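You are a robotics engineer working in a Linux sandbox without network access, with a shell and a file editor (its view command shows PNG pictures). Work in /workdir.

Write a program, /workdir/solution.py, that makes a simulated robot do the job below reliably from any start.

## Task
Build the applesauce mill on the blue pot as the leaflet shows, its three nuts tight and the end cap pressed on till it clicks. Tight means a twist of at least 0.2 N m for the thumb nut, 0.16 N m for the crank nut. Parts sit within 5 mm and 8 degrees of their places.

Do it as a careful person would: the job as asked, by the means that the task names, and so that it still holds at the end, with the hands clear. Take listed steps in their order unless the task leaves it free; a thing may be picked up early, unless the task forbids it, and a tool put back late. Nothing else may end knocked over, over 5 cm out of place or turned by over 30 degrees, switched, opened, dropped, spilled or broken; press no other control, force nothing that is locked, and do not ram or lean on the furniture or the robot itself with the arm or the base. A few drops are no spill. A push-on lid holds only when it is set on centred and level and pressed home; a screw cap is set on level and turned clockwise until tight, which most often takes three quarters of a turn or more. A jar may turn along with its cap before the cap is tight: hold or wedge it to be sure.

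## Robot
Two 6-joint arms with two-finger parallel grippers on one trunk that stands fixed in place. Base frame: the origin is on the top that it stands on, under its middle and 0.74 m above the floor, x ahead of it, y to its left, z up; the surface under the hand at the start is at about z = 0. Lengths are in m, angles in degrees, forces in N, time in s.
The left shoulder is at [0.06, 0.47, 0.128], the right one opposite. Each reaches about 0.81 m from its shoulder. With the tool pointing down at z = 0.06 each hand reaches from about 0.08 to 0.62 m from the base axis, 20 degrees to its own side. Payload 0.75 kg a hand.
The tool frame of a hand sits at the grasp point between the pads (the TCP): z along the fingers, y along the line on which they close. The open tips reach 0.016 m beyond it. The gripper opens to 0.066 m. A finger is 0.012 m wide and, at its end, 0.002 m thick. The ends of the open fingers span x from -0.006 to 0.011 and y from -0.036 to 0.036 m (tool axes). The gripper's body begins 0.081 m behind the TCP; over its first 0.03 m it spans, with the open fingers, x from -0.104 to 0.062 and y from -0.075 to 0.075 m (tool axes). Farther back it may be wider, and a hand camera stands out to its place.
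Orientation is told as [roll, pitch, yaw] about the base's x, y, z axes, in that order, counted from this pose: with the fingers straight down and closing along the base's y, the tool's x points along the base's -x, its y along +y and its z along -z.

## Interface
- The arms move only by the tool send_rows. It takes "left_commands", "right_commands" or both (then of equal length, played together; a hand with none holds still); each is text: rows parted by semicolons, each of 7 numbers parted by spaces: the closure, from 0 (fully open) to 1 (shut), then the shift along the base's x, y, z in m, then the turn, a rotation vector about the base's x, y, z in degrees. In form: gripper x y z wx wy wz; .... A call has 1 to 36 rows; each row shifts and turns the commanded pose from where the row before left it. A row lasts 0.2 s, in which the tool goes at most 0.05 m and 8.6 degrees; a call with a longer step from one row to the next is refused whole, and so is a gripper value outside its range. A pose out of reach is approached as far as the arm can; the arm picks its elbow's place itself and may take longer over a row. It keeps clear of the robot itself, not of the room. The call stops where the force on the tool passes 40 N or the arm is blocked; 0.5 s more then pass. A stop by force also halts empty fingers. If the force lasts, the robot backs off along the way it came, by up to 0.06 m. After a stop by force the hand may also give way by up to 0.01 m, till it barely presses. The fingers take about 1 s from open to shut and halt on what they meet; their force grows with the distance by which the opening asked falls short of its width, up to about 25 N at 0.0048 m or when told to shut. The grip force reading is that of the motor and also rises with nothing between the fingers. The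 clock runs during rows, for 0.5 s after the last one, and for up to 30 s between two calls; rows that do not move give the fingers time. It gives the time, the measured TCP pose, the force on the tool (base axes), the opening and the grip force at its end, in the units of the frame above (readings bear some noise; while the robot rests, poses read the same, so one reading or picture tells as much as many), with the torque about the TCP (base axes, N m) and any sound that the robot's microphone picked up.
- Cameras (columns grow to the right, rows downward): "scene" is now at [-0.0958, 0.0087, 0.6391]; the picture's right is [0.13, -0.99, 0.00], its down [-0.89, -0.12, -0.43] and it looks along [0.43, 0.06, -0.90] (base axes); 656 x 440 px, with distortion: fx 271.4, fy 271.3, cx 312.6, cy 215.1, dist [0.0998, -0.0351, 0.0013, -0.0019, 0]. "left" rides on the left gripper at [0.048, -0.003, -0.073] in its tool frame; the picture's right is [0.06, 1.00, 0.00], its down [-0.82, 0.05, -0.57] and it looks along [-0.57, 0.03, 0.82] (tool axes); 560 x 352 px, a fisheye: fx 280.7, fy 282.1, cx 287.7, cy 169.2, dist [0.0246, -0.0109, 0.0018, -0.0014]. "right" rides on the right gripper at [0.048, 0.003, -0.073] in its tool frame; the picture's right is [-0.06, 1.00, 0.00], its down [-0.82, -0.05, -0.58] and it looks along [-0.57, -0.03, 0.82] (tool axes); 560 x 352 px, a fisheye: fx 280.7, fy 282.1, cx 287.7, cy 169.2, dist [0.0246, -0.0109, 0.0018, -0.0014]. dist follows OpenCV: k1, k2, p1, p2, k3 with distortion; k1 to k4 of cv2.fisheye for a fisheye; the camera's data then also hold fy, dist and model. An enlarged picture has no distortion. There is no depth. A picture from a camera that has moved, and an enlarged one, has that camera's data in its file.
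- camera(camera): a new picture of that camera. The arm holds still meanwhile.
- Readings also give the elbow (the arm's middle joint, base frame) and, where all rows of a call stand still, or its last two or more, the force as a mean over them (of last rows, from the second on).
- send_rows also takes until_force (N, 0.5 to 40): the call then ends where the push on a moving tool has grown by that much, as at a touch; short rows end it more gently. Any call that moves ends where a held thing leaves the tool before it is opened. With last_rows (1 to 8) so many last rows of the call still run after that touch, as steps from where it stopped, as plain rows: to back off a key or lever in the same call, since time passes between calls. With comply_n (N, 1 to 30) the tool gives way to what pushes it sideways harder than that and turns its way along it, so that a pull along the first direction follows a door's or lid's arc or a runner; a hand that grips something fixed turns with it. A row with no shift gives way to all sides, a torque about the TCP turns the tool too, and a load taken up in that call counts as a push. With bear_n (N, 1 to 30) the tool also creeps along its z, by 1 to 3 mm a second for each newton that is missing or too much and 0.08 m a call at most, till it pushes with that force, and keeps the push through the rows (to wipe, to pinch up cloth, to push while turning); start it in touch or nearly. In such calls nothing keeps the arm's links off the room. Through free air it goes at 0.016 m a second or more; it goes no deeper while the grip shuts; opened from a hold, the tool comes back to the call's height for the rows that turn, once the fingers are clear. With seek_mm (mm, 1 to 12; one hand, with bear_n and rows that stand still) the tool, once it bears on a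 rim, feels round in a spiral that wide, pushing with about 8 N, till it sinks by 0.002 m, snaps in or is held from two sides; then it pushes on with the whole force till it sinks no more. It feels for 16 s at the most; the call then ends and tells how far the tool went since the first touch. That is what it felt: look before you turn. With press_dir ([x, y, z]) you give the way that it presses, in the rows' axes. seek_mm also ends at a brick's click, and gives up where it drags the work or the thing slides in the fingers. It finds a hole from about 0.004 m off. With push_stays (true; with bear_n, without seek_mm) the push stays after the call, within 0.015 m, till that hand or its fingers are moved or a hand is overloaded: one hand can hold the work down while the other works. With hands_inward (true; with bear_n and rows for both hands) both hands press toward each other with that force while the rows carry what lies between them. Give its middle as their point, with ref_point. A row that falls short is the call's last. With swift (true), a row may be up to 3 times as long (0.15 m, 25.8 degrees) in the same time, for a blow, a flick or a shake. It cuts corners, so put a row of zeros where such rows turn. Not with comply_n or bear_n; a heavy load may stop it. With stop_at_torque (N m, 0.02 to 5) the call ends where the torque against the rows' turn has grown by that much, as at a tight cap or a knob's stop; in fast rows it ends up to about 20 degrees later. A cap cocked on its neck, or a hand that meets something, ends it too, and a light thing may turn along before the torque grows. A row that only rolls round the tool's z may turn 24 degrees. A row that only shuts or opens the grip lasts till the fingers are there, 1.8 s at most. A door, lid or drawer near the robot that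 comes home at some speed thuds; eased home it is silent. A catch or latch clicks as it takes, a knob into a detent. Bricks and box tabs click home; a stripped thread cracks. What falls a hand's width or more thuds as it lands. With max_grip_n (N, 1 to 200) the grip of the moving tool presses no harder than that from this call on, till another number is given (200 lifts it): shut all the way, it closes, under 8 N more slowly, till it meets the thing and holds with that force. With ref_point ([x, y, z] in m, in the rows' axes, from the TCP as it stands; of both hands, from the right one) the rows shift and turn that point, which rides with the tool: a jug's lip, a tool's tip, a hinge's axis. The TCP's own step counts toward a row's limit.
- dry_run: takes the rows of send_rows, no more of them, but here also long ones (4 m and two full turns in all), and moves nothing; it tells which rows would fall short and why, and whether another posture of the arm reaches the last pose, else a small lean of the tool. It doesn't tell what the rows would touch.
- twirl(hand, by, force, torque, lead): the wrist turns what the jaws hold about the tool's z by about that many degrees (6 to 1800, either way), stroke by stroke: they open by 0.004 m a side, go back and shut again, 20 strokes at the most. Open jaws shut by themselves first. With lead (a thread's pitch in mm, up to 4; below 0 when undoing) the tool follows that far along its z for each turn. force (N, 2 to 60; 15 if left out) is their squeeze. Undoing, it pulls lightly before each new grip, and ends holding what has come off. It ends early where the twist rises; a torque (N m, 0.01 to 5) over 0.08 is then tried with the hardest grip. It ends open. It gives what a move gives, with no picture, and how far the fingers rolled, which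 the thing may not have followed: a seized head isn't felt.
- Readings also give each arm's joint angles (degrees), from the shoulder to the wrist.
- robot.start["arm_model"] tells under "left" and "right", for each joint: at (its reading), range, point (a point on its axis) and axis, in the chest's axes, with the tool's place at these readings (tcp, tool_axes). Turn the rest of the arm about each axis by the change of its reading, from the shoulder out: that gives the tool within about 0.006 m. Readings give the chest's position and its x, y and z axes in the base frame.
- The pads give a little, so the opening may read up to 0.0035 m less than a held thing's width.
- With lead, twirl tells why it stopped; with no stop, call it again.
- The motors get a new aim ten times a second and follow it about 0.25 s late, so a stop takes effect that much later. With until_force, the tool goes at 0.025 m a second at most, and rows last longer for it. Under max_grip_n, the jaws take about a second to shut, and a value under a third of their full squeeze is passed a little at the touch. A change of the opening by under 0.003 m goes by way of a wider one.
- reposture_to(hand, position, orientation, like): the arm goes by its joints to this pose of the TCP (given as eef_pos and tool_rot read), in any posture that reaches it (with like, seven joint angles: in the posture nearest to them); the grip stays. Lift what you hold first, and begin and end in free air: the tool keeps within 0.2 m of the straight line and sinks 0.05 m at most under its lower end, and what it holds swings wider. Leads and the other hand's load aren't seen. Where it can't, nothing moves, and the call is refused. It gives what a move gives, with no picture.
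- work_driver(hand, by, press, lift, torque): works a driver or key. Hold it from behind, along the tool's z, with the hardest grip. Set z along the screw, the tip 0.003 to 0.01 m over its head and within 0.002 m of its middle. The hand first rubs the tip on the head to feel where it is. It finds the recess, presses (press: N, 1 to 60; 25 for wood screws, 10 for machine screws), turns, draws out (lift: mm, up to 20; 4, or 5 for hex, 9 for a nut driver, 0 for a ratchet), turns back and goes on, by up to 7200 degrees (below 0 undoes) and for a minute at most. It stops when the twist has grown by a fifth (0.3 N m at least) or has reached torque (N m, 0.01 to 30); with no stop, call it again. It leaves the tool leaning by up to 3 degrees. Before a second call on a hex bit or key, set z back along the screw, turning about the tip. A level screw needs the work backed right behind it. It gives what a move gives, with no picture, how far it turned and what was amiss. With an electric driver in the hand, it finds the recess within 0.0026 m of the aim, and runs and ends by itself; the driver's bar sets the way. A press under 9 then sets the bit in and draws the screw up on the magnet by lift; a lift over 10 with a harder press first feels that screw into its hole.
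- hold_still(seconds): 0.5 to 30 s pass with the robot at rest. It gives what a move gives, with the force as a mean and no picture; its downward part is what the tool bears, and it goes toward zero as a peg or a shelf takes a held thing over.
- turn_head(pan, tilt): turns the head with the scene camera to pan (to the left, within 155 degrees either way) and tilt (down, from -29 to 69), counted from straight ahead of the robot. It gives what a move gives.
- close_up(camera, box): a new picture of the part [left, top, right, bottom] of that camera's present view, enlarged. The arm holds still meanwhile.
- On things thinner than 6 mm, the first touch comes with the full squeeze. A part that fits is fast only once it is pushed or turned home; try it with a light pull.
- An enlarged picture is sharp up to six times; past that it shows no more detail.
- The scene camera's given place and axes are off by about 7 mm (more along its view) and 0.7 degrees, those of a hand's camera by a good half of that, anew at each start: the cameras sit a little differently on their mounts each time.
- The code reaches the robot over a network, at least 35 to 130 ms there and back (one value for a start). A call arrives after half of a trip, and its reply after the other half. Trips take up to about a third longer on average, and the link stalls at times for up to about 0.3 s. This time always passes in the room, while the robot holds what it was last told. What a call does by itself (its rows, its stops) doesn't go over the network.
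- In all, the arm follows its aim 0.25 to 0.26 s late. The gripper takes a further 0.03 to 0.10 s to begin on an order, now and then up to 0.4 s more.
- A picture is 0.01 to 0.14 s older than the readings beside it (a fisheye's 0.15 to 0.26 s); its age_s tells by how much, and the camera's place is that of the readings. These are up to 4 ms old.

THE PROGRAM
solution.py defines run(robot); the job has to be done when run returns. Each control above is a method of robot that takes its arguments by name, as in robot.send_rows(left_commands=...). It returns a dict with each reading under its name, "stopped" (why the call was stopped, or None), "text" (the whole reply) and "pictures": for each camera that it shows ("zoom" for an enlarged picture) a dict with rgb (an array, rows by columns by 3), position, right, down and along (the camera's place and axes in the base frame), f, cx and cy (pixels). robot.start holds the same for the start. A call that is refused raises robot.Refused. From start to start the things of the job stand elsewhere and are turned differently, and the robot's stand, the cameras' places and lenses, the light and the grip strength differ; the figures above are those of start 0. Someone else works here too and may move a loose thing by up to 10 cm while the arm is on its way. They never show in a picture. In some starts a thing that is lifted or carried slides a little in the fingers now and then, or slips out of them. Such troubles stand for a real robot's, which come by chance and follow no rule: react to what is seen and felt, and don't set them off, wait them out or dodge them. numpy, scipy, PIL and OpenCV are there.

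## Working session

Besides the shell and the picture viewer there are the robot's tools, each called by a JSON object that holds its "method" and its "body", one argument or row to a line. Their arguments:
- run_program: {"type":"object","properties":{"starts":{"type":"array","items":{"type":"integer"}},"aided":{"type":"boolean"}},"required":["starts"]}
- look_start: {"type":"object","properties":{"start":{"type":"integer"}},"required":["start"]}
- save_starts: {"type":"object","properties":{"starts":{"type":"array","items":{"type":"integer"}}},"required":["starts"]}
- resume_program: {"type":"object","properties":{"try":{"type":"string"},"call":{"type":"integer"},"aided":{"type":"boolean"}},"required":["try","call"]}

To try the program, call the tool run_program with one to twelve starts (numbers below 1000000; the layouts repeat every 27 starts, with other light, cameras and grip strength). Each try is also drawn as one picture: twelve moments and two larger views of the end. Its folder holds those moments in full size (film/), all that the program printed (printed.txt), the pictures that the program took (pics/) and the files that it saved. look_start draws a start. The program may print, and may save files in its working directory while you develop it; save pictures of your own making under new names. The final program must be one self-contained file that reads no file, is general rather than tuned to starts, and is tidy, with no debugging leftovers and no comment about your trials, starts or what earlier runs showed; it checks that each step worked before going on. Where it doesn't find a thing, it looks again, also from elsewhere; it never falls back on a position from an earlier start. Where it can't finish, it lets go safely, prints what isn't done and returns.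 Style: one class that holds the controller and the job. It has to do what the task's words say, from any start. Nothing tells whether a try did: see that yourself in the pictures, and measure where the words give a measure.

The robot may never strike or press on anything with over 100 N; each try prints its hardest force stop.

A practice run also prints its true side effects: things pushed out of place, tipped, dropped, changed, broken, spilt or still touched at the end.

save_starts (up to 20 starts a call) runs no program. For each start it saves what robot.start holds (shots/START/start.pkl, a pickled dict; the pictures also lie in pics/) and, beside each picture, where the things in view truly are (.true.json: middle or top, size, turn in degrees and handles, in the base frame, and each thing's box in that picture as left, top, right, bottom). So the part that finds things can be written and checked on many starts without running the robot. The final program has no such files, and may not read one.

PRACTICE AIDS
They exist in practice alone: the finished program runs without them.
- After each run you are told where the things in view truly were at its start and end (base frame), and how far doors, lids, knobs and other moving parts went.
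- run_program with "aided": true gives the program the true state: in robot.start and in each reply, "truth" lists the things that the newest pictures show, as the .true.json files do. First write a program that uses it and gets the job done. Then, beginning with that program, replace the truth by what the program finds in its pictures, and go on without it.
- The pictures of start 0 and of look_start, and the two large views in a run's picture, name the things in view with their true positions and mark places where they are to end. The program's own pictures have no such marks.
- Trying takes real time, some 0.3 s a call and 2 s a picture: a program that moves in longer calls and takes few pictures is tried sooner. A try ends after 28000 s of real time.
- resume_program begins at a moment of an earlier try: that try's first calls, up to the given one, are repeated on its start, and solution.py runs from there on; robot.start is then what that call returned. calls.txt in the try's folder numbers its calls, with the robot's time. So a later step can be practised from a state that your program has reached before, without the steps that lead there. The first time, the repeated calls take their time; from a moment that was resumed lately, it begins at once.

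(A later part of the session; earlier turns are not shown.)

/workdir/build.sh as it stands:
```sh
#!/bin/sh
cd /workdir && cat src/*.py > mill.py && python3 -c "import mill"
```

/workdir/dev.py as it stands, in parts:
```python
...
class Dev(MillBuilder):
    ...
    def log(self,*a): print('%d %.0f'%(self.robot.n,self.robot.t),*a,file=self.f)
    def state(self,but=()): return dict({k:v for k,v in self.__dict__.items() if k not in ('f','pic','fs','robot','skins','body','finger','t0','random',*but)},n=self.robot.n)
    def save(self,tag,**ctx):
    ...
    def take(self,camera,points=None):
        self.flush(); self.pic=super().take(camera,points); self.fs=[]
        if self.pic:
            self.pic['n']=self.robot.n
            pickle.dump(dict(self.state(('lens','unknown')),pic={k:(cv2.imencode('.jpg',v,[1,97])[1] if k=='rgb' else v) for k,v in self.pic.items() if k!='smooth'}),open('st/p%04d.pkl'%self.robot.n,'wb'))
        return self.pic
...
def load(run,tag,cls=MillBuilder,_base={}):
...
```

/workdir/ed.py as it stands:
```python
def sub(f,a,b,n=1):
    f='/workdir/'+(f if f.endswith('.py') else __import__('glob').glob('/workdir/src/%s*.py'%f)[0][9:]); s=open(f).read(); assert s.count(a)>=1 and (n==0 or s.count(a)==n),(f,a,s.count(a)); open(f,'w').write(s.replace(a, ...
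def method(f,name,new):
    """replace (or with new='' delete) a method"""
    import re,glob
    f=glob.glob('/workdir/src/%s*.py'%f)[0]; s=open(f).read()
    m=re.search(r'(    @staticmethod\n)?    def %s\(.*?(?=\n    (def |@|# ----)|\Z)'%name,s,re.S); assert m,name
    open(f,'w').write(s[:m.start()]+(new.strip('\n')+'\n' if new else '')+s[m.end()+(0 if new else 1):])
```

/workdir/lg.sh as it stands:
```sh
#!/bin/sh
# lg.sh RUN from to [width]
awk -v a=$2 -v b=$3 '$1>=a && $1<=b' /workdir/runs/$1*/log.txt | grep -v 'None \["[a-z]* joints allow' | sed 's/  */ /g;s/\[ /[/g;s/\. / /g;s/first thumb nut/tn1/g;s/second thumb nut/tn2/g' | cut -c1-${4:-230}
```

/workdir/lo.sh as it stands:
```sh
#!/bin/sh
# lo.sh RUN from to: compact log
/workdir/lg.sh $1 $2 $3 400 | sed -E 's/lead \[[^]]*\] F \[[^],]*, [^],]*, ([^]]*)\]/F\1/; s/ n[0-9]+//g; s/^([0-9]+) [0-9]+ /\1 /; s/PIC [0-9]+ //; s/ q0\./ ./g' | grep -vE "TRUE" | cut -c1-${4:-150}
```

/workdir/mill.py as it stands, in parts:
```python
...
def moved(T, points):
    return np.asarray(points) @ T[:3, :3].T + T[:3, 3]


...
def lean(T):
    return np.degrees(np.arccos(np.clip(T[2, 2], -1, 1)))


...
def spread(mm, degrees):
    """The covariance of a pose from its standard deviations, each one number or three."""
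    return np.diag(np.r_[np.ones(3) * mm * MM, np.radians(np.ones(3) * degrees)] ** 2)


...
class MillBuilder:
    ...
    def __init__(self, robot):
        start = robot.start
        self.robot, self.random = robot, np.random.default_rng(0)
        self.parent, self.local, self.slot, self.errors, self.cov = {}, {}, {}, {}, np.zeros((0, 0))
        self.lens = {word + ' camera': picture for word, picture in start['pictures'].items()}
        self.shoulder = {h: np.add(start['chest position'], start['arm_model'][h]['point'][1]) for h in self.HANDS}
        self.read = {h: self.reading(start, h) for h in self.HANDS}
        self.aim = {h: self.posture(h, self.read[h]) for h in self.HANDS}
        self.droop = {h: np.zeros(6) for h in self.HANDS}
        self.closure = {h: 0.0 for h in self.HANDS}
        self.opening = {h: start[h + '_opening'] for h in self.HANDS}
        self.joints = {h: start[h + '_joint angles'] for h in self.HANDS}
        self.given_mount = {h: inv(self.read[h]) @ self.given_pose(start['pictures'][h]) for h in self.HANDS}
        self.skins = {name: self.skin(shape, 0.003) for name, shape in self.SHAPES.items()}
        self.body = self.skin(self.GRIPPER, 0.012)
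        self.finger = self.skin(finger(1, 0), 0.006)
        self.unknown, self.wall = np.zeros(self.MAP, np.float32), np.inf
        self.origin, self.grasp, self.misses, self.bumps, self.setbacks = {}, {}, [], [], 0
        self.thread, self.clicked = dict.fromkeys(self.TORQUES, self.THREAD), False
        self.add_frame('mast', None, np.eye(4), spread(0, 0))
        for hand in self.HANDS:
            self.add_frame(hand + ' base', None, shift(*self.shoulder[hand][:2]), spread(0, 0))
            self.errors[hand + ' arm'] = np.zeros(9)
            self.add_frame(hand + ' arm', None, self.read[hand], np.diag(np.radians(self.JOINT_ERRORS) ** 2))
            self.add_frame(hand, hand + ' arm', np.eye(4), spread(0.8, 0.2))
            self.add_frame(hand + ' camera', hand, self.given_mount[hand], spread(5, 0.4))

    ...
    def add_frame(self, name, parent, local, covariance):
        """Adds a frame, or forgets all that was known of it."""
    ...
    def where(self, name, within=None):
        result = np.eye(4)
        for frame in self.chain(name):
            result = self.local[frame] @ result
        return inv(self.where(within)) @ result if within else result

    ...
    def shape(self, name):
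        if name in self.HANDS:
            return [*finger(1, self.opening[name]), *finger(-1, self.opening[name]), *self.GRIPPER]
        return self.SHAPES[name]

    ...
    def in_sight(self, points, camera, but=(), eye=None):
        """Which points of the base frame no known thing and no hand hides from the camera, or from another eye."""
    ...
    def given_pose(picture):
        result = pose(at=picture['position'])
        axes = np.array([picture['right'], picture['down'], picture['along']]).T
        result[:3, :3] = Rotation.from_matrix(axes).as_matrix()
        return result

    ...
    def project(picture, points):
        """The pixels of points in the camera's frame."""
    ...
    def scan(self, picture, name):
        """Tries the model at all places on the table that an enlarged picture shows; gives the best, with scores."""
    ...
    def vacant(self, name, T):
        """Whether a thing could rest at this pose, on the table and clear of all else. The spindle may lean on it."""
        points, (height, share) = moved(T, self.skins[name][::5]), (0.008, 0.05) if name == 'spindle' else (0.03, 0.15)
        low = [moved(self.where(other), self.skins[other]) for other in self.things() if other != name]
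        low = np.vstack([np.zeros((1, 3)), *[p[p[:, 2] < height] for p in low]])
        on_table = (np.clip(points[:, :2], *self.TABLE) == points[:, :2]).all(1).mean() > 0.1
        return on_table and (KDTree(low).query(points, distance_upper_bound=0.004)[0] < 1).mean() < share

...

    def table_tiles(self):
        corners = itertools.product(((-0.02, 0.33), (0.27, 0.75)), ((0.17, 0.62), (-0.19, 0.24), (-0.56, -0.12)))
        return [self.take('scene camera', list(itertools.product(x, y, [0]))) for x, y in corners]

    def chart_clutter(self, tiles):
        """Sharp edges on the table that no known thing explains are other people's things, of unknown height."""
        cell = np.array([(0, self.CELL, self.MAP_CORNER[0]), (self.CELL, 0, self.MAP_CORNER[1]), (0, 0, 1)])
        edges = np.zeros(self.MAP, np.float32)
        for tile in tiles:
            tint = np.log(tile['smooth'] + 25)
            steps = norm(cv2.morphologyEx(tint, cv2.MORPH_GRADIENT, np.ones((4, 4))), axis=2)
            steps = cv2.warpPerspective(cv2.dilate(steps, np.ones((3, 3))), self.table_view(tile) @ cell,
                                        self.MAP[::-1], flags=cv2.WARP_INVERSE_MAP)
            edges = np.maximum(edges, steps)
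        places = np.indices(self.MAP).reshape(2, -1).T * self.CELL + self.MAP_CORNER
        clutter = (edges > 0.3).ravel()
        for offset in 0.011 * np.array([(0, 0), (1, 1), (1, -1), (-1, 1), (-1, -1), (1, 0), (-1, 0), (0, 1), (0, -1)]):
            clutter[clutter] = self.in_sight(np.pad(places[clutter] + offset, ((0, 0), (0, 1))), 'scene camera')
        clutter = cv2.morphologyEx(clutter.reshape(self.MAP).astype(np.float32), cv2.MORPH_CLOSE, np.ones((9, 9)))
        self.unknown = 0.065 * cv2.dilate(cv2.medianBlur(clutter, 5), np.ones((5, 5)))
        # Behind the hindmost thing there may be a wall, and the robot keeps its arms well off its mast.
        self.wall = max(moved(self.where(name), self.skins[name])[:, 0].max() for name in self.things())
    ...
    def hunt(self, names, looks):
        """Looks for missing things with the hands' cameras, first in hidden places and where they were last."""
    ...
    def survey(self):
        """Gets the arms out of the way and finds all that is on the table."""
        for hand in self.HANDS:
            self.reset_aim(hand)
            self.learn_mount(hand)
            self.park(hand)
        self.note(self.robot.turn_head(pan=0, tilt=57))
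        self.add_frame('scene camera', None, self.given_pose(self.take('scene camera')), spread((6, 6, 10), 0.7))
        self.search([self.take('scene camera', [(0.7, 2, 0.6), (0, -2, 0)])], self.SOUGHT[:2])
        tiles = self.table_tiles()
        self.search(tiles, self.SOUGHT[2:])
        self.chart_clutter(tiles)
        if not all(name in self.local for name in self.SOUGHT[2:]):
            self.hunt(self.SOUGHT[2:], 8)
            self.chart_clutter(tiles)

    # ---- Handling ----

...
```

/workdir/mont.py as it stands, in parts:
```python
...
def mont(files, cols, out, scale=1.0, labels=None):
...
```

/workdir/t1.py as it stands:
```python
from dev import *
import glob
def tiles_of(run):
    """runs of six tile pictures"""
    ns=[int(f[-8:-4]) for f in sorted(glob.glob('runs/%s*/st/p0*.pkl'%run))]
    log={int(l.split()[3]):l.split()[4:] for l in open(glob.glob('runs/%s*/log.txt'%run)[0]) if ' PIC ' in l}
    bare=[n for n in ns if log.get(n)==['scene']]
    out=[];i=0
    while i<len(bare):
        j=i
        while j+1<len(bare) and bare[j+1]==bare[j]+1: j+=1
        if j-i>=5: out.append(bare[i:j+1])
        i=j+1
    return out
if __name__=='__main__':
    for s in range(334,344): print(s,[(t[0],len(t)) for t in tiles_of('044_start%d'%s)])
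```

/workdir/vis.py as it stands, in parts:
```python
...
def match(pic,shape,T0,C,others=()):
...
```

View /workdir/v/a.jpg

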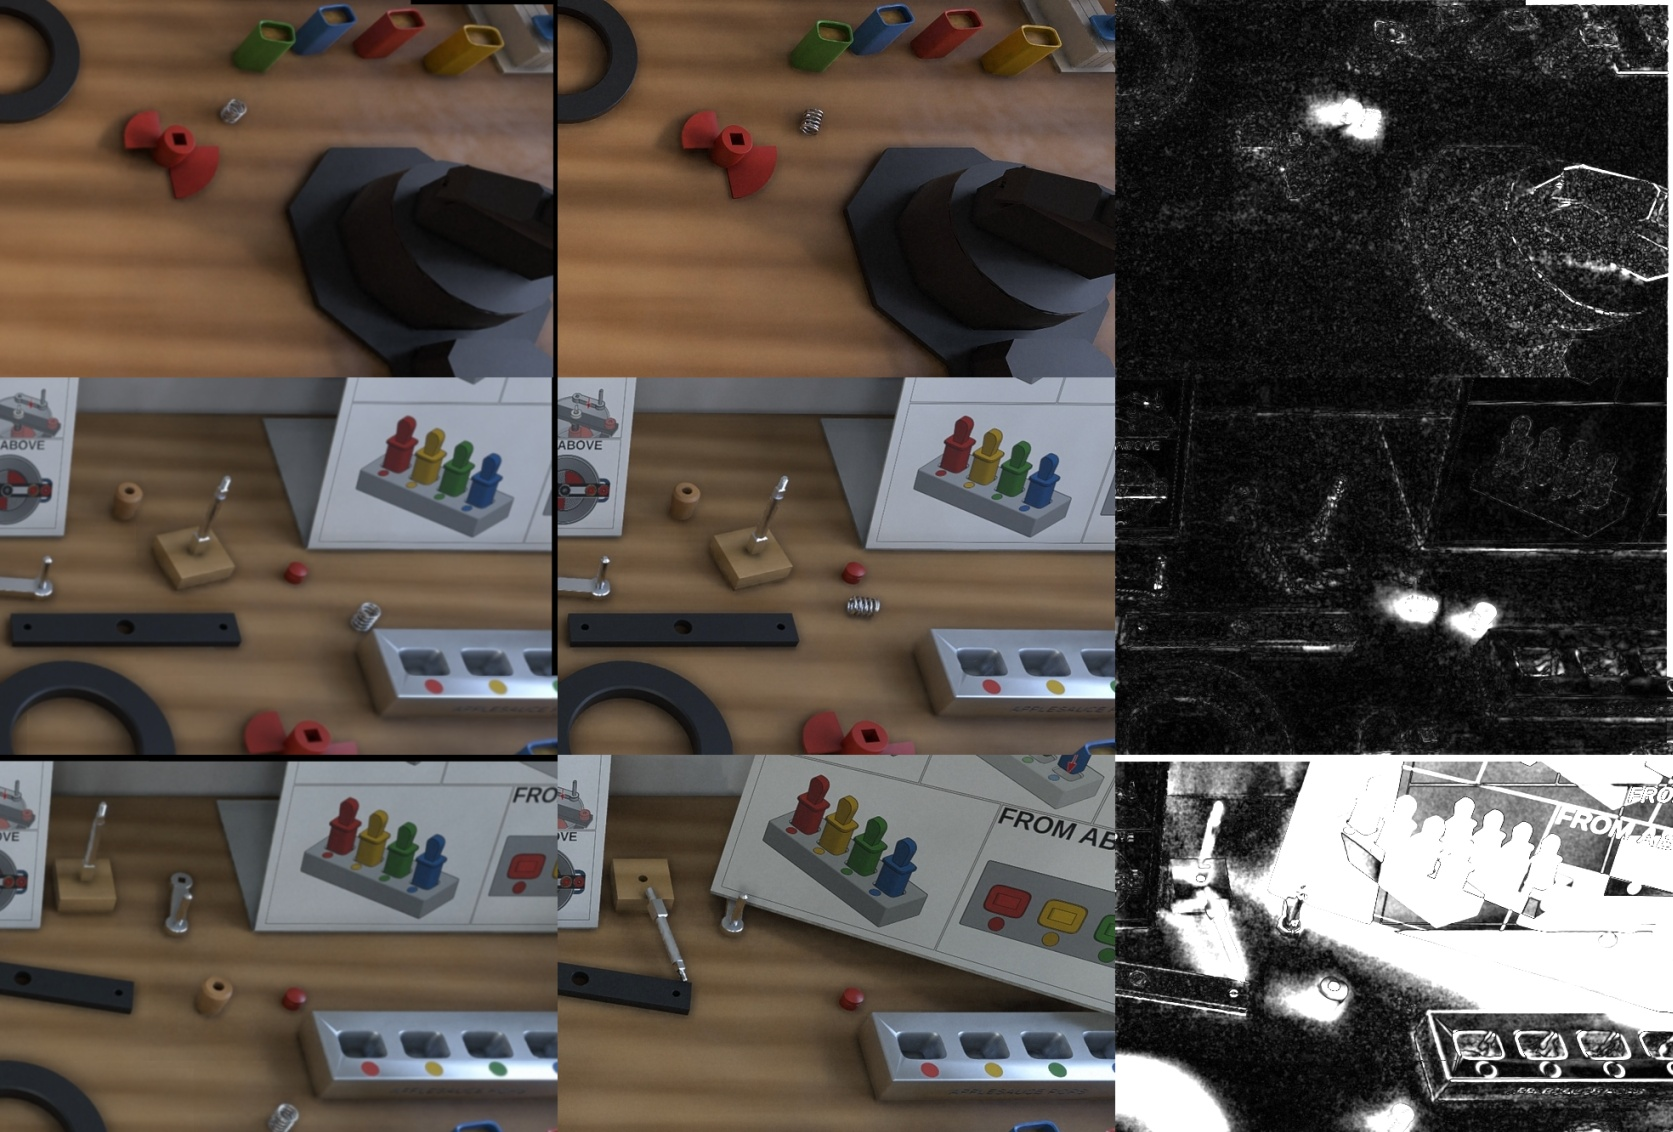

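```bash
cd /workdir; python3 - <<'E'
from ed import *
method('50','table_tiles','''
    def table_tiles(self):
        """Enlarged pictures of the whole table, always of the same parts of the view."""
        corners = itertools.product(((-0.02, 0.33), (0.27, 0.75)), ((0.17, 0.62), (-0.19, 0.24), (-0.56, -0.12)))
        learnt = self.where('scene camera') @ inv(self.given_pose(self.lens['scene camera']))
        self.tiles = [self.take('scene camera', moved(learnt, list(itertools.product(x, y, [0])))) for x, y in corners]
        return self.tiles

    def staleness(self, name, T):
        """A penalty for a small part at a new pose T, if that place still looks as it did before any work."""
        if name not in self.home or norm((T - self.home[name])[:2, 3]) < 0.015:
            return 0
        points = moved(T, self.skins[name][::len(self.skins[name]) // 60 + 1])
        same = np.zeros(len(points), bool)
        for first, tile in zip(self.first_tiles, self.tiles):
            pixels = self.project(tile, moved(inv(self.where('scene camera')), points))
            inside = self.inside(tile, pixels)
            x, y = pixels[inside].astype(int).T
            same[inside] |= norm(np.log((tile['smooth'][y, x] + 25) / (first['smooth'][y, x] + 25)), axis=1) < 0.12
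        return 0.6 * max(0, (same & self.in_sight(points, 'scene camera', but=[name])).mean() - 0.3)
''')
sub('50',"""        self.add_frame('scene camera', None, self.given_pose(self.take('scene camera')), spread((6, 6, 10), 0.7))
""","""        self.lens['scene camera'] = self.take('scene camera')
        self.add_frame('scene camera', None, self.given_pose(self.lens['scene camera']), spread((6, 6, 10), 0.7))
""")
sub('50',"""            self.hunt(self.SOUGHT[2:], 8)
            self.chart_clutter(tiles)
""","""            self.hunt(self.SOUGHT[2:], 8)
            self.chart_clutter(tiles)
        self.first_tiles, self.home = tiles, {name: self.where(name) for name in self.TOPPLED if name in self.local}
""")
sub('00',"""        self.origin, self.grasp, self.misses,""","""        self.first_tiles, self.tiles, self.home = [], [], {}
        self.origin, self.grasp, self.misses,""")
sub('dev.py',"""('f','pic','fs','robot','skins',""","""('f','pic','fs','tiles','first_tiles','robot','skins',""")
E
./build.sh; cat > t2.py <<'E'
from t1 import *
import re,sys
def events():
    for d in sorted(glob.glob('runs/044*')):
        run=d[5:]; tl=tiles_of(run)
        for l in open(d+'/log.txt'):
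            g=re.match(r'(\d+) \d+ TR fell (\w+) (\[.*\]) yaw (\S+) tilt (\d+)',l)
            if g: n=int(g[1]); yield run,n,g[2],eval(g[3]),float(g[4]),int(g[5]),[t for t in tl if t[0]<n][-1][:6]
def state(run,n,tn,cls=MillBuilder):
    m=load(run,n,cls); m.tiles=[load(run,i).pic for i in tn]; first=[load(run,i).pic for i in range(14,20)]; m.first_tiles=[]
    for p,t in zip(m.tiles,first):
        s=p['f']/t['f']; M=np.array([[s,0,p['cx']-s*t['cx']],[0,s,p['cy']-s*t['cy']]])
        m.first_tiles.append(dict(smooth=cv2.warpAffine(t['smooth'],M,p['rgb'].shape[1::-1])))
    ns=[int(f[-8:-4]) for f in sorted(glob.glob('runs/%s*/st/p0*.pkl'%run))]
    sv=[int(l.split()[0]) for l in open('runs/%s/log.txt'%run) if 'SURVEY' in l][0]
    m0=load(run,min(i for i in ns if i>sv)); m.home={k:m0.where(k) for k in m.TOPPLED if k in m0.local}
    return m
if __name__=='__main__':
  for run,n,name,c,yaw,tilt,tn in events():
    if sys.argv[1:] and name not in sys.argv[1:]: continue
    m=state(run,n,tn); t=time.time()
    G=[(s,T) for p in m.tiles for s,T in m.scan(p,name)]; t1=time.time()-t
    G=[(s-m.staleness(name,T),s,T) for s,T in G]; G.sort(key=lambda g:-g[0]); t2=time.time()-t-t1
    d=[norm(moved(T,m.skins[name].mean(0))[:2]-c[:2]) for _,_,T in G]
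    hit=next((i for i in range(len(G)) if d[i]<.025),None)
    print(run[-3:],name,c,tilt,'%.0f+%.0fs'%(t1,t2),'hit',hit,hit is not None and ('%.2f/%.2f'%G[hit][:2],m.vacant(name,G[hit][2]),round(lean(G[hit][2]))),'top',['%.2f/%.2f %d%s'%(a,b,dd*1e3,'' if m.vacant(name,T) else 'x') for (a,b,T),dd in zip(G[:5],d)])
E
OMP_NUM_THREADS=1 python3 t2.py spring grip > /tmp/a1.txt & OMP_NUM_THREADS=1 python3 t2.py crank spindle; wait; cat /tmp/a1.txt
```

```text
334 crank [0.36, -0.087, 0.025] 0 9+1s hit 22 ('0.38/0.38', np.True_, 0) top ['0.43/0.45 176x', '0.42/0.42 218x', '0.42/0.42 345x', '0.42/0.42 321x', '0.41/0.41 411x']
335 spindle [0.543, -0.276, 0.06] 6 15+1s hit None False top ['0.42/0.42 603', '0.37/0.42 601', '0.36/0.36 628', '0.35/0.35 172', '0.35/0.35 365x']
336 crank [0.538, -0.334, 0.025] 0 9+1s hit 14 ('0.37/0.37', np.True_, 0) top ['0.43/0.43 551', '0.43/0.43 409', '0.41/0.41 334', '0.41/0.41 342', '0.40/0.40 348']
336 spindle [0.47, -0.37, 0.005] 90 14+1s hit 0 ('0.40/0.40', np.True_, 102) top ['0.40/0.40 19', '0.40/0.41 633', '0.38/0.38 577', '0.38/0.38 287x', '0.37/0.37 379']
337 spindle [0.384, -0.293, 0.075] 0 13+1s hit 75 ('0.24/0.24', np.True_, 0) top ['0.38/0.38 288', '0.38/0.38 267', '0.38/0.38 251', '0.38/0.38 341x', '0.38/0.38 518']
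338 crank [0.535, -0.077, 0.025] 0 8+1s hit 3 ('0.40/0.40', np.True_, 0) top ['0.42/0.42 415', '0.40/0.40 129', '0.40/0.40 108', '0.40/0.40 4', '0.39/0.39 406']
338 spindle [0.381, -0.196, 0.005] 90 14+1s hit 15 ('0.35/0.35', np.True_, 90) top ['0.41/0.41 309', '0.40/0.40 397', '0.40/0.40 376', '0.39/0.39 350', '0.39/0.39 419x']
339 spindle [0.524, -0.141, 0.075] 0 14+1s hit 68 ('0.23/0.23', np.True_, 0) top ['0.39/0.39 210', '0.39/0.39 135x', '0.38/0.38 163x', '0.37/0.37 496x', '0.37/0.37 485x']
340 crank [0.418, -0.063, 0.025] 0 8+1s hit 0 ('0.42/0.42', np.True_, 0) top ['0.42/0.42 5', '0.40/0.40 328', '0.38/0.38 468', '0.37/0.37 280', '0.37/0.37 396']
340 spindle [0.43, -0.197, 0.005] 90 14+1s hit 3 ('0.38/0.38', np.True_, 102) top ['0.38/0.38 467', '0.38/0.38 189', '0.38/0.38 224x', '0.38/0.38 3', '0.37/0.37 235x']
341 spindle [0.374, -0.337, 0.005] 90 14+1s hit 40 ('0.33/0.33', np.True_, 107) top ['0.38/0.38 576x', '0.38/0.38 472x', '0.37/0.37 300x', '0.36/0.36 219x', '0.36/0.36 536x']
342 crank [0.506, -0.105, 0.011] 90 10+2s hit 0 ('0.40/0.40', np.True_, 92) top ['0.40/0.40 23', '0.39/0.39 198', '0.38/0.38 349', '0.38/0.38 214', '0.38/0.38 169']
342 spindle [0.472, -0.342, 0.018] 106 18+2s hit 7 ('0.33/0.33', np.True_, 102) top ['0.37/0.37 623', '0.36/0.36 338x', '0.36/0.36 565', '0.35/0.35 627x', '0.35/0.35 398']
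343 spindle [0.476, -0.201, 0.019] 96 17+2s hit 27 ('0.35/0.35', np.False_, 90) top ['0.49/0.49 314', '0.43/0.43 150', '0.42/0.42 126', '0.42/0.42 226', '0.42/0.42 243']
334 spring [0.281, -0.245, 0.008] 90 3+1s hit 40 ('0.34/0.34', np.True_, 90) top ['0.48/0.48 347x', '0.42/0.42 671', '0.42/0.42 259x', '0.41/0.41 369x', '0.40/0.40 512x']
335 spring [0.19, -0.361, 0.008] 90 2+1s hit 77 ('0.28/0.28', np.True_, 90) top ['0.45/0.45 374x', '0.43/0.43 762', '0.42/0.42 764', '0.42/0.42 693', '0.41/0.41 576']
335 grip [0.558, -0.107, 0.016] 0 2+1s hit 0 ('0.42/0.42', np.True_, 0) top ['0.42/0.42 3', '0.40/0.40 215', '0.30/0.30 549x', '0.30/0.30 180', '0.30/0.30 393']
336 spring [0.333, -0.287, 0.008] 90 2+1s hit 112 ('0.20/0.20', np.True_, 90) top ['0.43/0.43 412x', '0.43/0.43 267', '0.41/0.41 545x', '0.40/0.40 354', '0.40/0.40 584']
337 spring [0.461, -0.416, 0.008] 90 2+1s hit 82 ('0.27/0.27', np.True_, 90) top ['0.47/0.47 438', '0.45/0.45 798x', '0.42/0.42 620', '0.42/0.42 599', '0.41/0.41 439']
337 grip [0.431, -0.162, 0.012] 84 2+1s hit 1 ('0.41/0.41', np.True_, 84) top ['0.41/0.41 212x', '0.41/0.41 6', '0.40/0.40 208', '0.38/0.38 202', '0.38/0.38 6']
338 spring [0.41, -0.356, 0.008] 90 2+1s hit None False top ['0.48/0.48 349', '0.45/0.45 528', '0.43/0.43 579', '0.42/0.42 601', '0.41/0.41 542']
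339 spring [0.408, -0.349, 0.012] 0 2+1s hit 0 ('0.50/0.50', np.True_, 0) top ['0.50/0.50 5', '0.44/0.44 658', '0.44/0.44 635', '0.43/0.43 507x', '0.43/0.43 567x']
339 grip [0.491, -0.116, 0.012] 84 2+1s hit 0 ('0.42/0.42', np.True_, 84) top ['0.42/0.42 2', '0.41/0.41 4', '0.36/0.36 71x', '0.36/0.36 53x', '0.32/0.32 427']
340 spring [0.418, -0.378, 0.008] 90 2+1s hit 68 ('0.30/0.30', np.True_, 90) top ['0.45/0.45 575', '0.43/0.43 500x', '0.41/0.41 531x', '0.40/0.40 587', '0.40/0.40 538x']
341 spring [0.516, -0.301, 0.012] 180 2+1s hit 24 ('0.37/0.37', np.True_, 0) top ['0.43/0.43 620x', '0.42/0.42 576x', '0.41/0.41 484x', '0.41/0.41 588x', '0.40/0.40 520x']
341 grip [0.513, -0.073, 0.012] 84 2+1s hit 3 ('0.36/0.36', np.True_, 84) top ['0.42/0.42 285', '0.40/0.40 164', '0.39/0.39 290', '0.36/0.36 9', '0.36/0.36 492x']
342 spring [0.407, -0.275, 0.008] 90 2+1s hit 44 ('0.32/0.32', np.True_, 90) top ['0.41/0.41 369', '0.40/0.40 524x', '0.40/0.40 361x', '0.38/0.38 458x', '0.38/0.38 564']
343 spring [0.328, -0.332, 0.008] 90 2+1s hit 14 ('0.37/0.37', np.True_, 90) top ['0.47/0.47 403', '0.44/0.44 477x', '0.43/0.43 398', '0.41/0.41 430x', '0.40/0.40 526x']
343 grip [0.43, -0.27, 0.012] 84 2+1s hit 0 ('0.38/0.38', np.True_, 84) top ['0.38/0.38 2', '0.37/0.37 133x', '0.34/0.34 266', '0.32/0.32 148x', '0.32/0.32 478x']
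```

```bash
cd /workdir; python3 - <<'E'
from ed import *
sub('50',"""        same = np.zeros(len(points), bool)
""","""        points = points[self.in_sight(points, 'scene camera', but=[name])]
        same = np.zeros(len(points), bool)
""")
sub('50',"""        return 0.6 * max(0, (same & self.in_sight(points, 'scene camera', but=[name])).mean() - 0.3)
""","""        return 0.6 * max(0, same.sum() / (len(same) + 4) - 0.3)
""")
sub('t2.py',"for s,T in m.scan(p,name)]","for s,T in m.scan(p,name) if m.in_sight(moved(T,m.skins[name][::len(m.skins[name])//60+1]),'scene camera').mean()>.25]")
E
./build.sh; OMP_NUM_THREADS=1 python3 t2.py spring grip crank > /tmp/a1.txt & OMP_NUM_THREADS=1 python3 t2.py spindle; wait; cat /tmp/a1.txt
```

```text
335 spindle [0.543, -0.276, 0.06] 6 18+1s hit None False top ['0.31/0.31 85', '0.28/0.28 425x', '0.24/0.24 199', '0.21/0.27 487x', '0.17/0.42 601']
336 spindle [0.47, -0.37, 0.005] 90 20+1s hit 0 ('0.40/0.40', np.True_, 102) top ['0.40/0.40 19', '0.33/0.33 79', '0.33/0.35 625', '0.30/0.30 20', '0.30/0.31 257x']
337 spindle [0.384, -0.293, 0.075] 0 18+1s hit 6 ('0.24/0.24', np.True_, 0) top ['0.34/0.34 79x', '0.29/0.29 378', '0.28/0.35 192', '0.26/0.26 197', '0.25/0.36 173']
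338 spindle [0.381, -0.196, 0.005] 90 19+1s hit 1 ('0.35/0.35', np.True_, 90) top ['0.36/0.36 261', '0.35/0.35 4', '0.34/0.34 18', '0.33/0.33 10', '0.33/0.33 208x']
339 spindle [0.524, -0.141, 0.075] 0 17+1s hit 6 ('0.23/0.23', np.True_, 0) top ['0.33/0.33 182', '0.32/0.36 438', '0.30/0.38 146', '0.28/0.28 477x', '0.24/0.24 411x']
340 spindle [0.43, -0.197, 0.005] 90 17+1s hit 2 ('0.38/0.38', np.True_, 102) top ['0.38/0.38 189', '0.38/0.38 224x', '0.38/0.38 3', '0.37/0.37 235x', '0.37/0.37 262x']
341 spindle [0.374, -0.337, 0.005] 90 15+1s hit 0 ('0.33/0.33', np.True_, 107) top ['0.33/0.33 12', '0.30/0.38 472x', '0.30/0.30 519x', '0.30/0.35 458x', '0.26/0.26 30']
342 spindle [0.472, -0.342, 0.018] 106 16+1s hit 1 ('0.33/0.33', np.True_, 102) top ['0.34/0.34 273', '0.33/0.33 7', '0.32/0.33 273', '0.32/0.32 20', '0.29/0.36 271']
343 spindle [0.476, -0.201, 0.019] 96 14+1s hit 23 ('0.35/0.35', np.False_, 90) top ['0.43/0.43 150', '0.42/0.42 126', '0.42/0.42 226', '0.42/0.42 243', '0.42/0.42 200']
334 spring [0.281, -0.245, 0.008] 90 4+1s hit 0 ('0.34/0.34', np.True_, 90) top ['0.34/0.34 4', '0.24/0.24 8', '0.19/0.19 351x', '0.19/0.19 408x', '0.10/0.46 339x']
334 crank [0.36, -0.087, 0.025] 0 11+1s hit 0 ('0.38/0.38', np.True_, 0) top ['0.38/0.38 9', '0.18/0.27 600x', '0.15/0.39 230x', '0.13/0.45 176x', '0.12/0.39 247x']
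335 spring [0.19, -0.361, 0.008] 90 4+1s hit 0 ('0.28/0.28', np.True_, 90) top ['0.28/0.28 2', '0.22/0.26 1123x', '0.21/0.26 1137x', '0.18/0.36 417x', '0.12/0.25 1107x']
335 grip [0.558, -0.107, 0.016] 0 5+1s hit 0 ('0.42/0.42', np.True_, 0) top ['0.42/0.42 3', '0.28/0.28 447', '0.26/0.26 2', '0.16/0.30 33', '0.07/0.17 879x']
336 spring [0.333, -0.287, 0.008] 90 4+1s hit 1 ('0.20/0.20', np.True_, 90) top ['0.24/0.25 1025x', '0.20/0.20 7', '0.13/0.23 993x', '0.08/0.45 573x', '0.08/0.38 210x']
336 crank [0.538, -0.334, 0.025] 0 12+1s hit 0 ('0.37/0.37', np.True_, 0) top ['0.37/0.37 7', '0.21/0.21 1070', '0.14/0.22 1062', '0.14/0.30 265', '0.10/0.18 564x']
337 spring [0.461, -0.416, 0.008] 90 4+1s hit 0 ('0.27/0.27', np.True_, 90) top ['0.27/0.27 1', '0.16/0.37 241x', '0.13/0.13 261x', '0.09/0.36 823x', '0.07/0.36 356x']
337 grip [0.431, -0.162, 0.012] 84 4+1s hit 0 ('0.41/0.41', np.True_, 84) top ['0.41/0.41 6', '0.38/0.38 6', '0.35/0.35 320x', '0.33/0.33 19', '0.27/0.27 556x']
338 spring [0.41, -0.356, 0.008] 90 4+1s hit None False top ['0.26/0.26 32x', '0.10/0.32 368x', '0.09/0.37 521x', '0.09/0.28 1061x', '0.08/0.42 352']
338 crank [0.535, -0.077, 0.025] 0 11+1s hit 0 ('0.40/0.40', np.True_, 0) top ['0.40/0.40 4', '0.35/0.35 8', '0.33/0.33 52x', '0.29/0.29 555x', '0.17/0.25 259x']
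339 spring [0.408, -0.349, 0.012] 0 4+1s hit 0 ('0.50/0.50', np.True_, 0) top ['0.50/0.50 5', '0.14/0.42 687x', '0.09/0.44 740x', '0.08/0.40 702x', '0.08/0.39 731x']
339 grip [0.491, -0.116, 0.012] 84 4+1s hit 0 ('0.42/0.42', np.True_, 84) top ['0.42/0.42 2', '0.41/0.41 4', '0.29/0.29 247x', '0.21/0.30 30', '0.10/0.41 607x']
340 spring [0.418, -0.378, 0.008] 90 4+1s hit 0 ('0.30/0.30', np.True_, 90) top ['0.30/0.30 4', '0.10/0.46 751x', '0.07/0.44 689x', '0.07/0.40 707x', '0.06/0.15 285x']
340 crank [0.418, -0.063, 0.025] 0 11+1s hit 0 ('0.42/0.42', np.True_, 0) top ['0.42/0.42 5', '0.31/0.31 436x', '0.17/0.17 778x', '0.07/0.39 165x', '0.05/0.29 420x']
341 spring [0.516, -0.301, 0.012] 180 3+1s hit 0 ('0.37/0.37', np.True_, 0) top ['0.37/0.37 6', '0.23/0.23 1016x', '0.15/0.28 700x', '0.11/0.39 413x', '0.09/0.46 625x']
341 grip [0.513, -0.073, 0.012] 84 4+1s hit 1 ('0.36/0.36', np.True_, 84) top ['0.42/0.42 285', '0.36/0.36 9', '0.28/0.28 221x', '0.20/0.23 815', '0.13/0.22 498x']
342 spring [0.407, -0.275, 0.008] 90 3+1s hit 0 ('0.32/0.32', np.True_, 90) top ['0.32/0.32 8', '0.28/0.40 524x', '0.24/0.33 463x', '0.15/0.35 606x', '0.11/0.35 166']
342 crank [0.506, -0.105, 0.011] 90 10+1s hit 0 ('0.40/0.40', np.True_, 92) top ['0.40/0.40 23', '0.37/0.37 43', '0.36/0.41 56x', '0.29/0.40 79x', '0.25/0.25 24x']
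343 spring [0.328, -0.332, 0.008] 90 3+1s hit 0 ('0.37/0.37', np.True_, 90) top ['0.37/0.37 8', '0.35/0.35 7', '0.22/0.38 511x', '0.20/0.20 1102x', '0.19/0.19 1134x']
343 grip [0.43, -0.27, 0.012] 84 4+1s hit 0 ('0.38/0.38', np.True_, 84) top ['0.38/0.38 2', '0.23/0.33 359', '0.08/0.37 133x', '0.07/0.30 557x', '0.05/0.31 494x']
```

```bash
cd /workdir; ./lo.sh 044_start337 271 345 120 | grep -E "CLAIM|MIS|PICK"; echo; ./lo.sh 044_start339 256 400 120 | grep -E "CLAIM|MIS|PICK" | grep -E "\[0.5. -0.1|MIS|PICK|True"; echo;  ./lo.sh 044_start342 339 500 120 | grep -E "CLAIM|MIS|PICK" | grep -E "\[0.[45].? -0.3|MIS|PICK|True"; echo; ./lo.sh 044_start343 343 425 120 | grep -E "CLAIM|MIS|PICK"; ./lo.sh 044_start341 306 345 200 | grep -vE "scene $"; ./lo.sh 044_start343 84 100 200 | grep -vE "scene $"
```

```text
274 CLAIM spindle [0.49 -0.38] False .48 c0.00
275 CLAIM spindle [0.5 -0.5] False .48 c0.00
276 CLAIM spindle [0.49 -0.4 ] False .49 c0.00
277 CLAIM spindle [0.41 -0.3 ] False .65 c0.15
284 CLAIM spindle [0.5 -0.39] True .55 c0.02
284 PICK spindle right tilt 30
289 MISHAP RuntimeError('the spindle is not where it was')
307 CLAIM spindle [0.51 -0.58] False .49 c0.00
308 CLAIM spindle [0.49 -0.5 ] False .46 c0.00
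309 CLAIM spindle [0.51 -0.47] False .48 c0.00
310 CLAIM spindle [0.51 -0.41] False .48 c0.00
311 CLAIM spindle [0.51 -0.55] False .46 c0.00
318 CLAIM spindle [0.5 -0.4] True .55 c0.01
318 PICK spindle right tilt 30
321 MISHAP RuntimeError('the spindle is not where it was')
339 CLAIM spindle [0.5 -0.54] False .45 c0.00
340 CLAIM spindle [0.5 -0.51] False .46 c0.00
341 CLAIM spindle [0.49 -0.5 ] False .45 c0.00
342 CLAIM spindle [0.51 -0.59] True .51 c0.00
342 MISHAP RuntimeError('no hand can set the spindle upright')

260 CLAIM spindle [0.56 -0.16] False .51 c0.09
279 CLAIM spindle [0.57 -0.11] False None
300 MISHAP RuntimeError('the spindle is nowhere to be seen')
318 CLAIM spindle [0.56 -0.16] False .48 c0.09
320 CLAIM spindle [0.55 -0.16] False .42 c0.11
362 MISHAP RuntimeError('the spindle is nowhere to be seen')
381 CLAIM spindle [0.56 -0.16] False .51 c0.09
384 CLAIM spindle [0.55 -0.15] True .62 c0.09
384 PICK spindle right tilt 45

345 CLAIM spindle [0.51 -0.34] False .42 c0.02
380 CLAIM spindle [0.54 -0.35] False .34 c0.00
381 CLAIM spindle [0.54 -0.35] False .36 c0.00
383 MISHAP RuntimeError('the spindle is nowhere to be seen')
412 CLAIM spindle [0.55 -0.08] True .56 c0.03
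412 PICK spindle right tilt 120
415 MISHAP RuntimeError('the spindle is not where it was')
484 MISHAP RuntimeError('the spindle is nowhere to be seen')

346 CLAIM spindle [0.55 -0.27] True .58 c0.00
346 PICK spindle right tilt 45
349 MISHAP RuntimeError('the spindle is not where it was')
363 CLAIM crank [0.53 -0.26] False .29 c0.00
364 CLAIM crank [0.3 -0.59] False .26 c0.00
365 CLAIM crank [0.53 -0.29] False .28 c0.02
366 CLAIM crank [0.31 -0.48] False .27 c0.00
367 CLAIM crank [0.31 -0.42] False .30 c0.00
372 CLAIM spindle [0.64 -0.3 ] True .59 c0.00
372 PICK spindle right tilt 75
376 MISHAP RuntimeError('the spindle is not where it was')
391 CLAIM crank [0.53 -0.26] False .29 c0.00
392 CLAIM crank [0.3 -0.58] False .28 c0.00
393 CLAIM crank [0.57 -0.27] False .24 c0.00
394 CLAIM crank [0.51 -0.34] False .26 c0.00
395 CLAIM crank [0.53 -0.29] False .29 c0.00
396 CLAIM crank [0.61 -0.29] False .26 c0.00
401 CLAIM spindle [0.67 -0.32] True .60 c0.00
401 PICK spindle right tilt 60
405 MISHAP RuntimeError('the spindle is not where it was')
420 CLAIM crank [0.53 -0.26] False .29 c0.00
421 CLAIM crank [0.3 -0.58] False .25 c0.00
422 CLAIM crank [0.25 -0.53] False .22 c0.00
306 TR fell spindle [0.374, -0.337, 0.005] yaw -43.0 tilt 90
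306 SAVE before spindle wall 698
307 scene spindle! .10 s2.5
309 CLAIM spindle [0.41 -0.3 ] True .65 c0.00
309 scene spindle .65 s1.2
309 PICK spindle right tilt 60
310 mv r 19 err [-0.8 0.8 -0.4] F5.5 op 0.0658
311 right holder .85 s2.6; spindle .69 s1.1
312 mv r 4 err [0.7 0.8 -0.1] F2.6 op 0.0238
313 right spindle .65 s1.1
314 mv r 1 err [2 0.2 0.5] F11.1 op 0.0238
315 TEXT send_rows stopped in row 3 (right hand): the force on the tool passed its limit at 53 N (the readings are from after the stop); the commanded pose is now the measured one ['stopped in row 3 (
315 MISHAP RuntimeError('the right arm was stopped: stopped in row 3 (right hand): the force on the tool passed its limit at 53 N (the readings are from after the stop); the commanded pose is now the 
315 SAVE mishap 315 wall 724
321 mv r 2 err [0.5 -0.4 -0.6] F-6.6 op 0.0357
322 mv r 22 err [-1.5 0.9 -0.3] F-5.4 op 0.0357
329 REVIEW 7s []
331 scene collar .90 s1.7; sieve .76 s0.8; pot .77 s0.3; bowl .84 s1.6
331 SAVE before spindle wall 746
331 PICK spindle right tilt 40
332 mv r 15 err [0.7 1 2 ] F3.5 op 0.0658
333 right bar .96 s3.1; holder .85 s5.2; spring .57 s2.9; spindle .60 s1.6
334 mv r 4 err [0.4 -2.1 -0.4] F3.0 op 0.0234
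335 right spindle .57 s1.2
336 mv r 1 err [0.2 -1.5 -1.3] F4.5 op 0.0234
337 mv r 2 err [2.7 -0.4 8.1] F29.7 op 0.0224
338 TEXT send_rows stopped in row 3 (right hand): the force on the tool passed its limit at 49 N (the readings are from after the stop); the commanded pose is now the measured one ['stopped in row 3 (
338 MISHAP RuntimeError('the right arm was stopped: stopped in row 3 (right hand): the force on the tool passed its limit at 49 N (the readings are from after the stop); the commanded pose is now the 
338 SAVE mishap 338 wall 760
344 mv r 3 err [0.2 0.1 -1.7] F-7.1 op 0.0347
345 mv r 16 err [-2.7 0.1 0.7] F-1.7 op 0.0347
84 TR found spring [0.328, -0.332, 0.008] yaw -103.0 tilt 90 [0.324, -0.324] lean 90 top to -12
84 PICK spring right tilt 42
86 mv r 23 err [0.3 -2 0.7] F4.5 op 0.0659
87 right spring .78 s2.3
88 mv r 4 err [1.2 -0 -2.9] F-4.2 op 0.032
89 right spring .63 s1.7
90 mv r 1 err [0.8 0.2 1.7] F-0.9 op 0.032
91 mv r 2 err [1.9 1.5 14.4] F26.8 op 0.032
92 TEXT send_rows stopped in row 3 (right hand): the force on the tool passed its limit at 42 N (the readings are from after the stop); the commanded pose is now the measured one ['stopped in row 3 (r
92 MISHAP RuntimeError('the right arm was stopped: stopped in row 3 (right hand): the force on the tool passed its limit at 42 N (the readings are from after the stop); the commanded pose is now the m
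92 SAVE mishap 92 wall 228
98 mv r 3 err [1.6 0 -1.6] F-5.8 op 0.0438
100 mv r 24 err [-0.7 0.7 -0.2] F5.7 op 0.0438
```

```bash
cd /workdir; ls runs/044_start341 runs/044_start341/film | head -40; cat mont.py; python3 - <<'E'
from mont import mont
fs=['runs/044_start337/ov/0277.jpg','runs/044_start339/ov/0260.jpg','runs/044_start342/ov/0345.jpg','runs/044_start341/ov/0308.jpg','runs/044_start341/ov/0323.jpg','runs/044_start341/ov/0328.jpg','runs/044_start343/ov/0082.jpg','runs/044_start343/ov/0107.jpg','runs/044_start343/ov/0175.jpg']
import os
fs=[f for f in fs if os.path.exists(f)]
mont(fs,3,'v/a.jpg',.85,['']*len(fs))
E
```

```text
runs/044_start341:
calls.txt
film
film.png
log.txt
map.png
moves.pkl
ov
pics
printed.txt
solution.py
st

runs/044_start341/film:
00_0s.png
01_24s.png
02_71s.png
03_96s.png
04_116s.png
05_154s.png
06_191s.png
07_247s.png
08_316s.png
09_392s.png
10_536s.png
11_538s.png
import sys, cv2, numpy as np
def mont(files, cols, out, scale=1.0, labels=None):
    ims=[]
    for i,f in enumerate(files):
        im=cv2.imread(f) if isinstance(f,str) else f.copy()
        im=cv2.resize(im,None,fx=scale,fy=scale,interpolation=cv2.INTER_AREA if scale<1 else cv2.INTER_CUBIC)
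        lab=labels[i] if labels else (f if isinstance(f,str) else '')
        cv2.putText(im,lab[-34:],(4,14),0,0.45,(0,0,0),3);cv2.putText(im,lab[-34:],(4,14),0,0.45,(0,255,255),1)
        ims.append(im)
    h=max(i.shape[0] for i in ims);w=max(i.shape[1] for i in ims)
    rows=(len(ims)+cols-1)//cols
    M=np.zeros((rows*h,cols*w,3),np.uint8)
    for k,i in enumerate(ims):
        M[k//cols*h:k//cols*h+i.shape[0],k%cols*w:k%cols*w+i.shape[1]]=i
    cv2.imwrite(out,M)
if __name__=='__main__':
    mont(sys.argv[4:],int(sys.argv[2]),sys.argv[1],float(sys.argv[3]))
```

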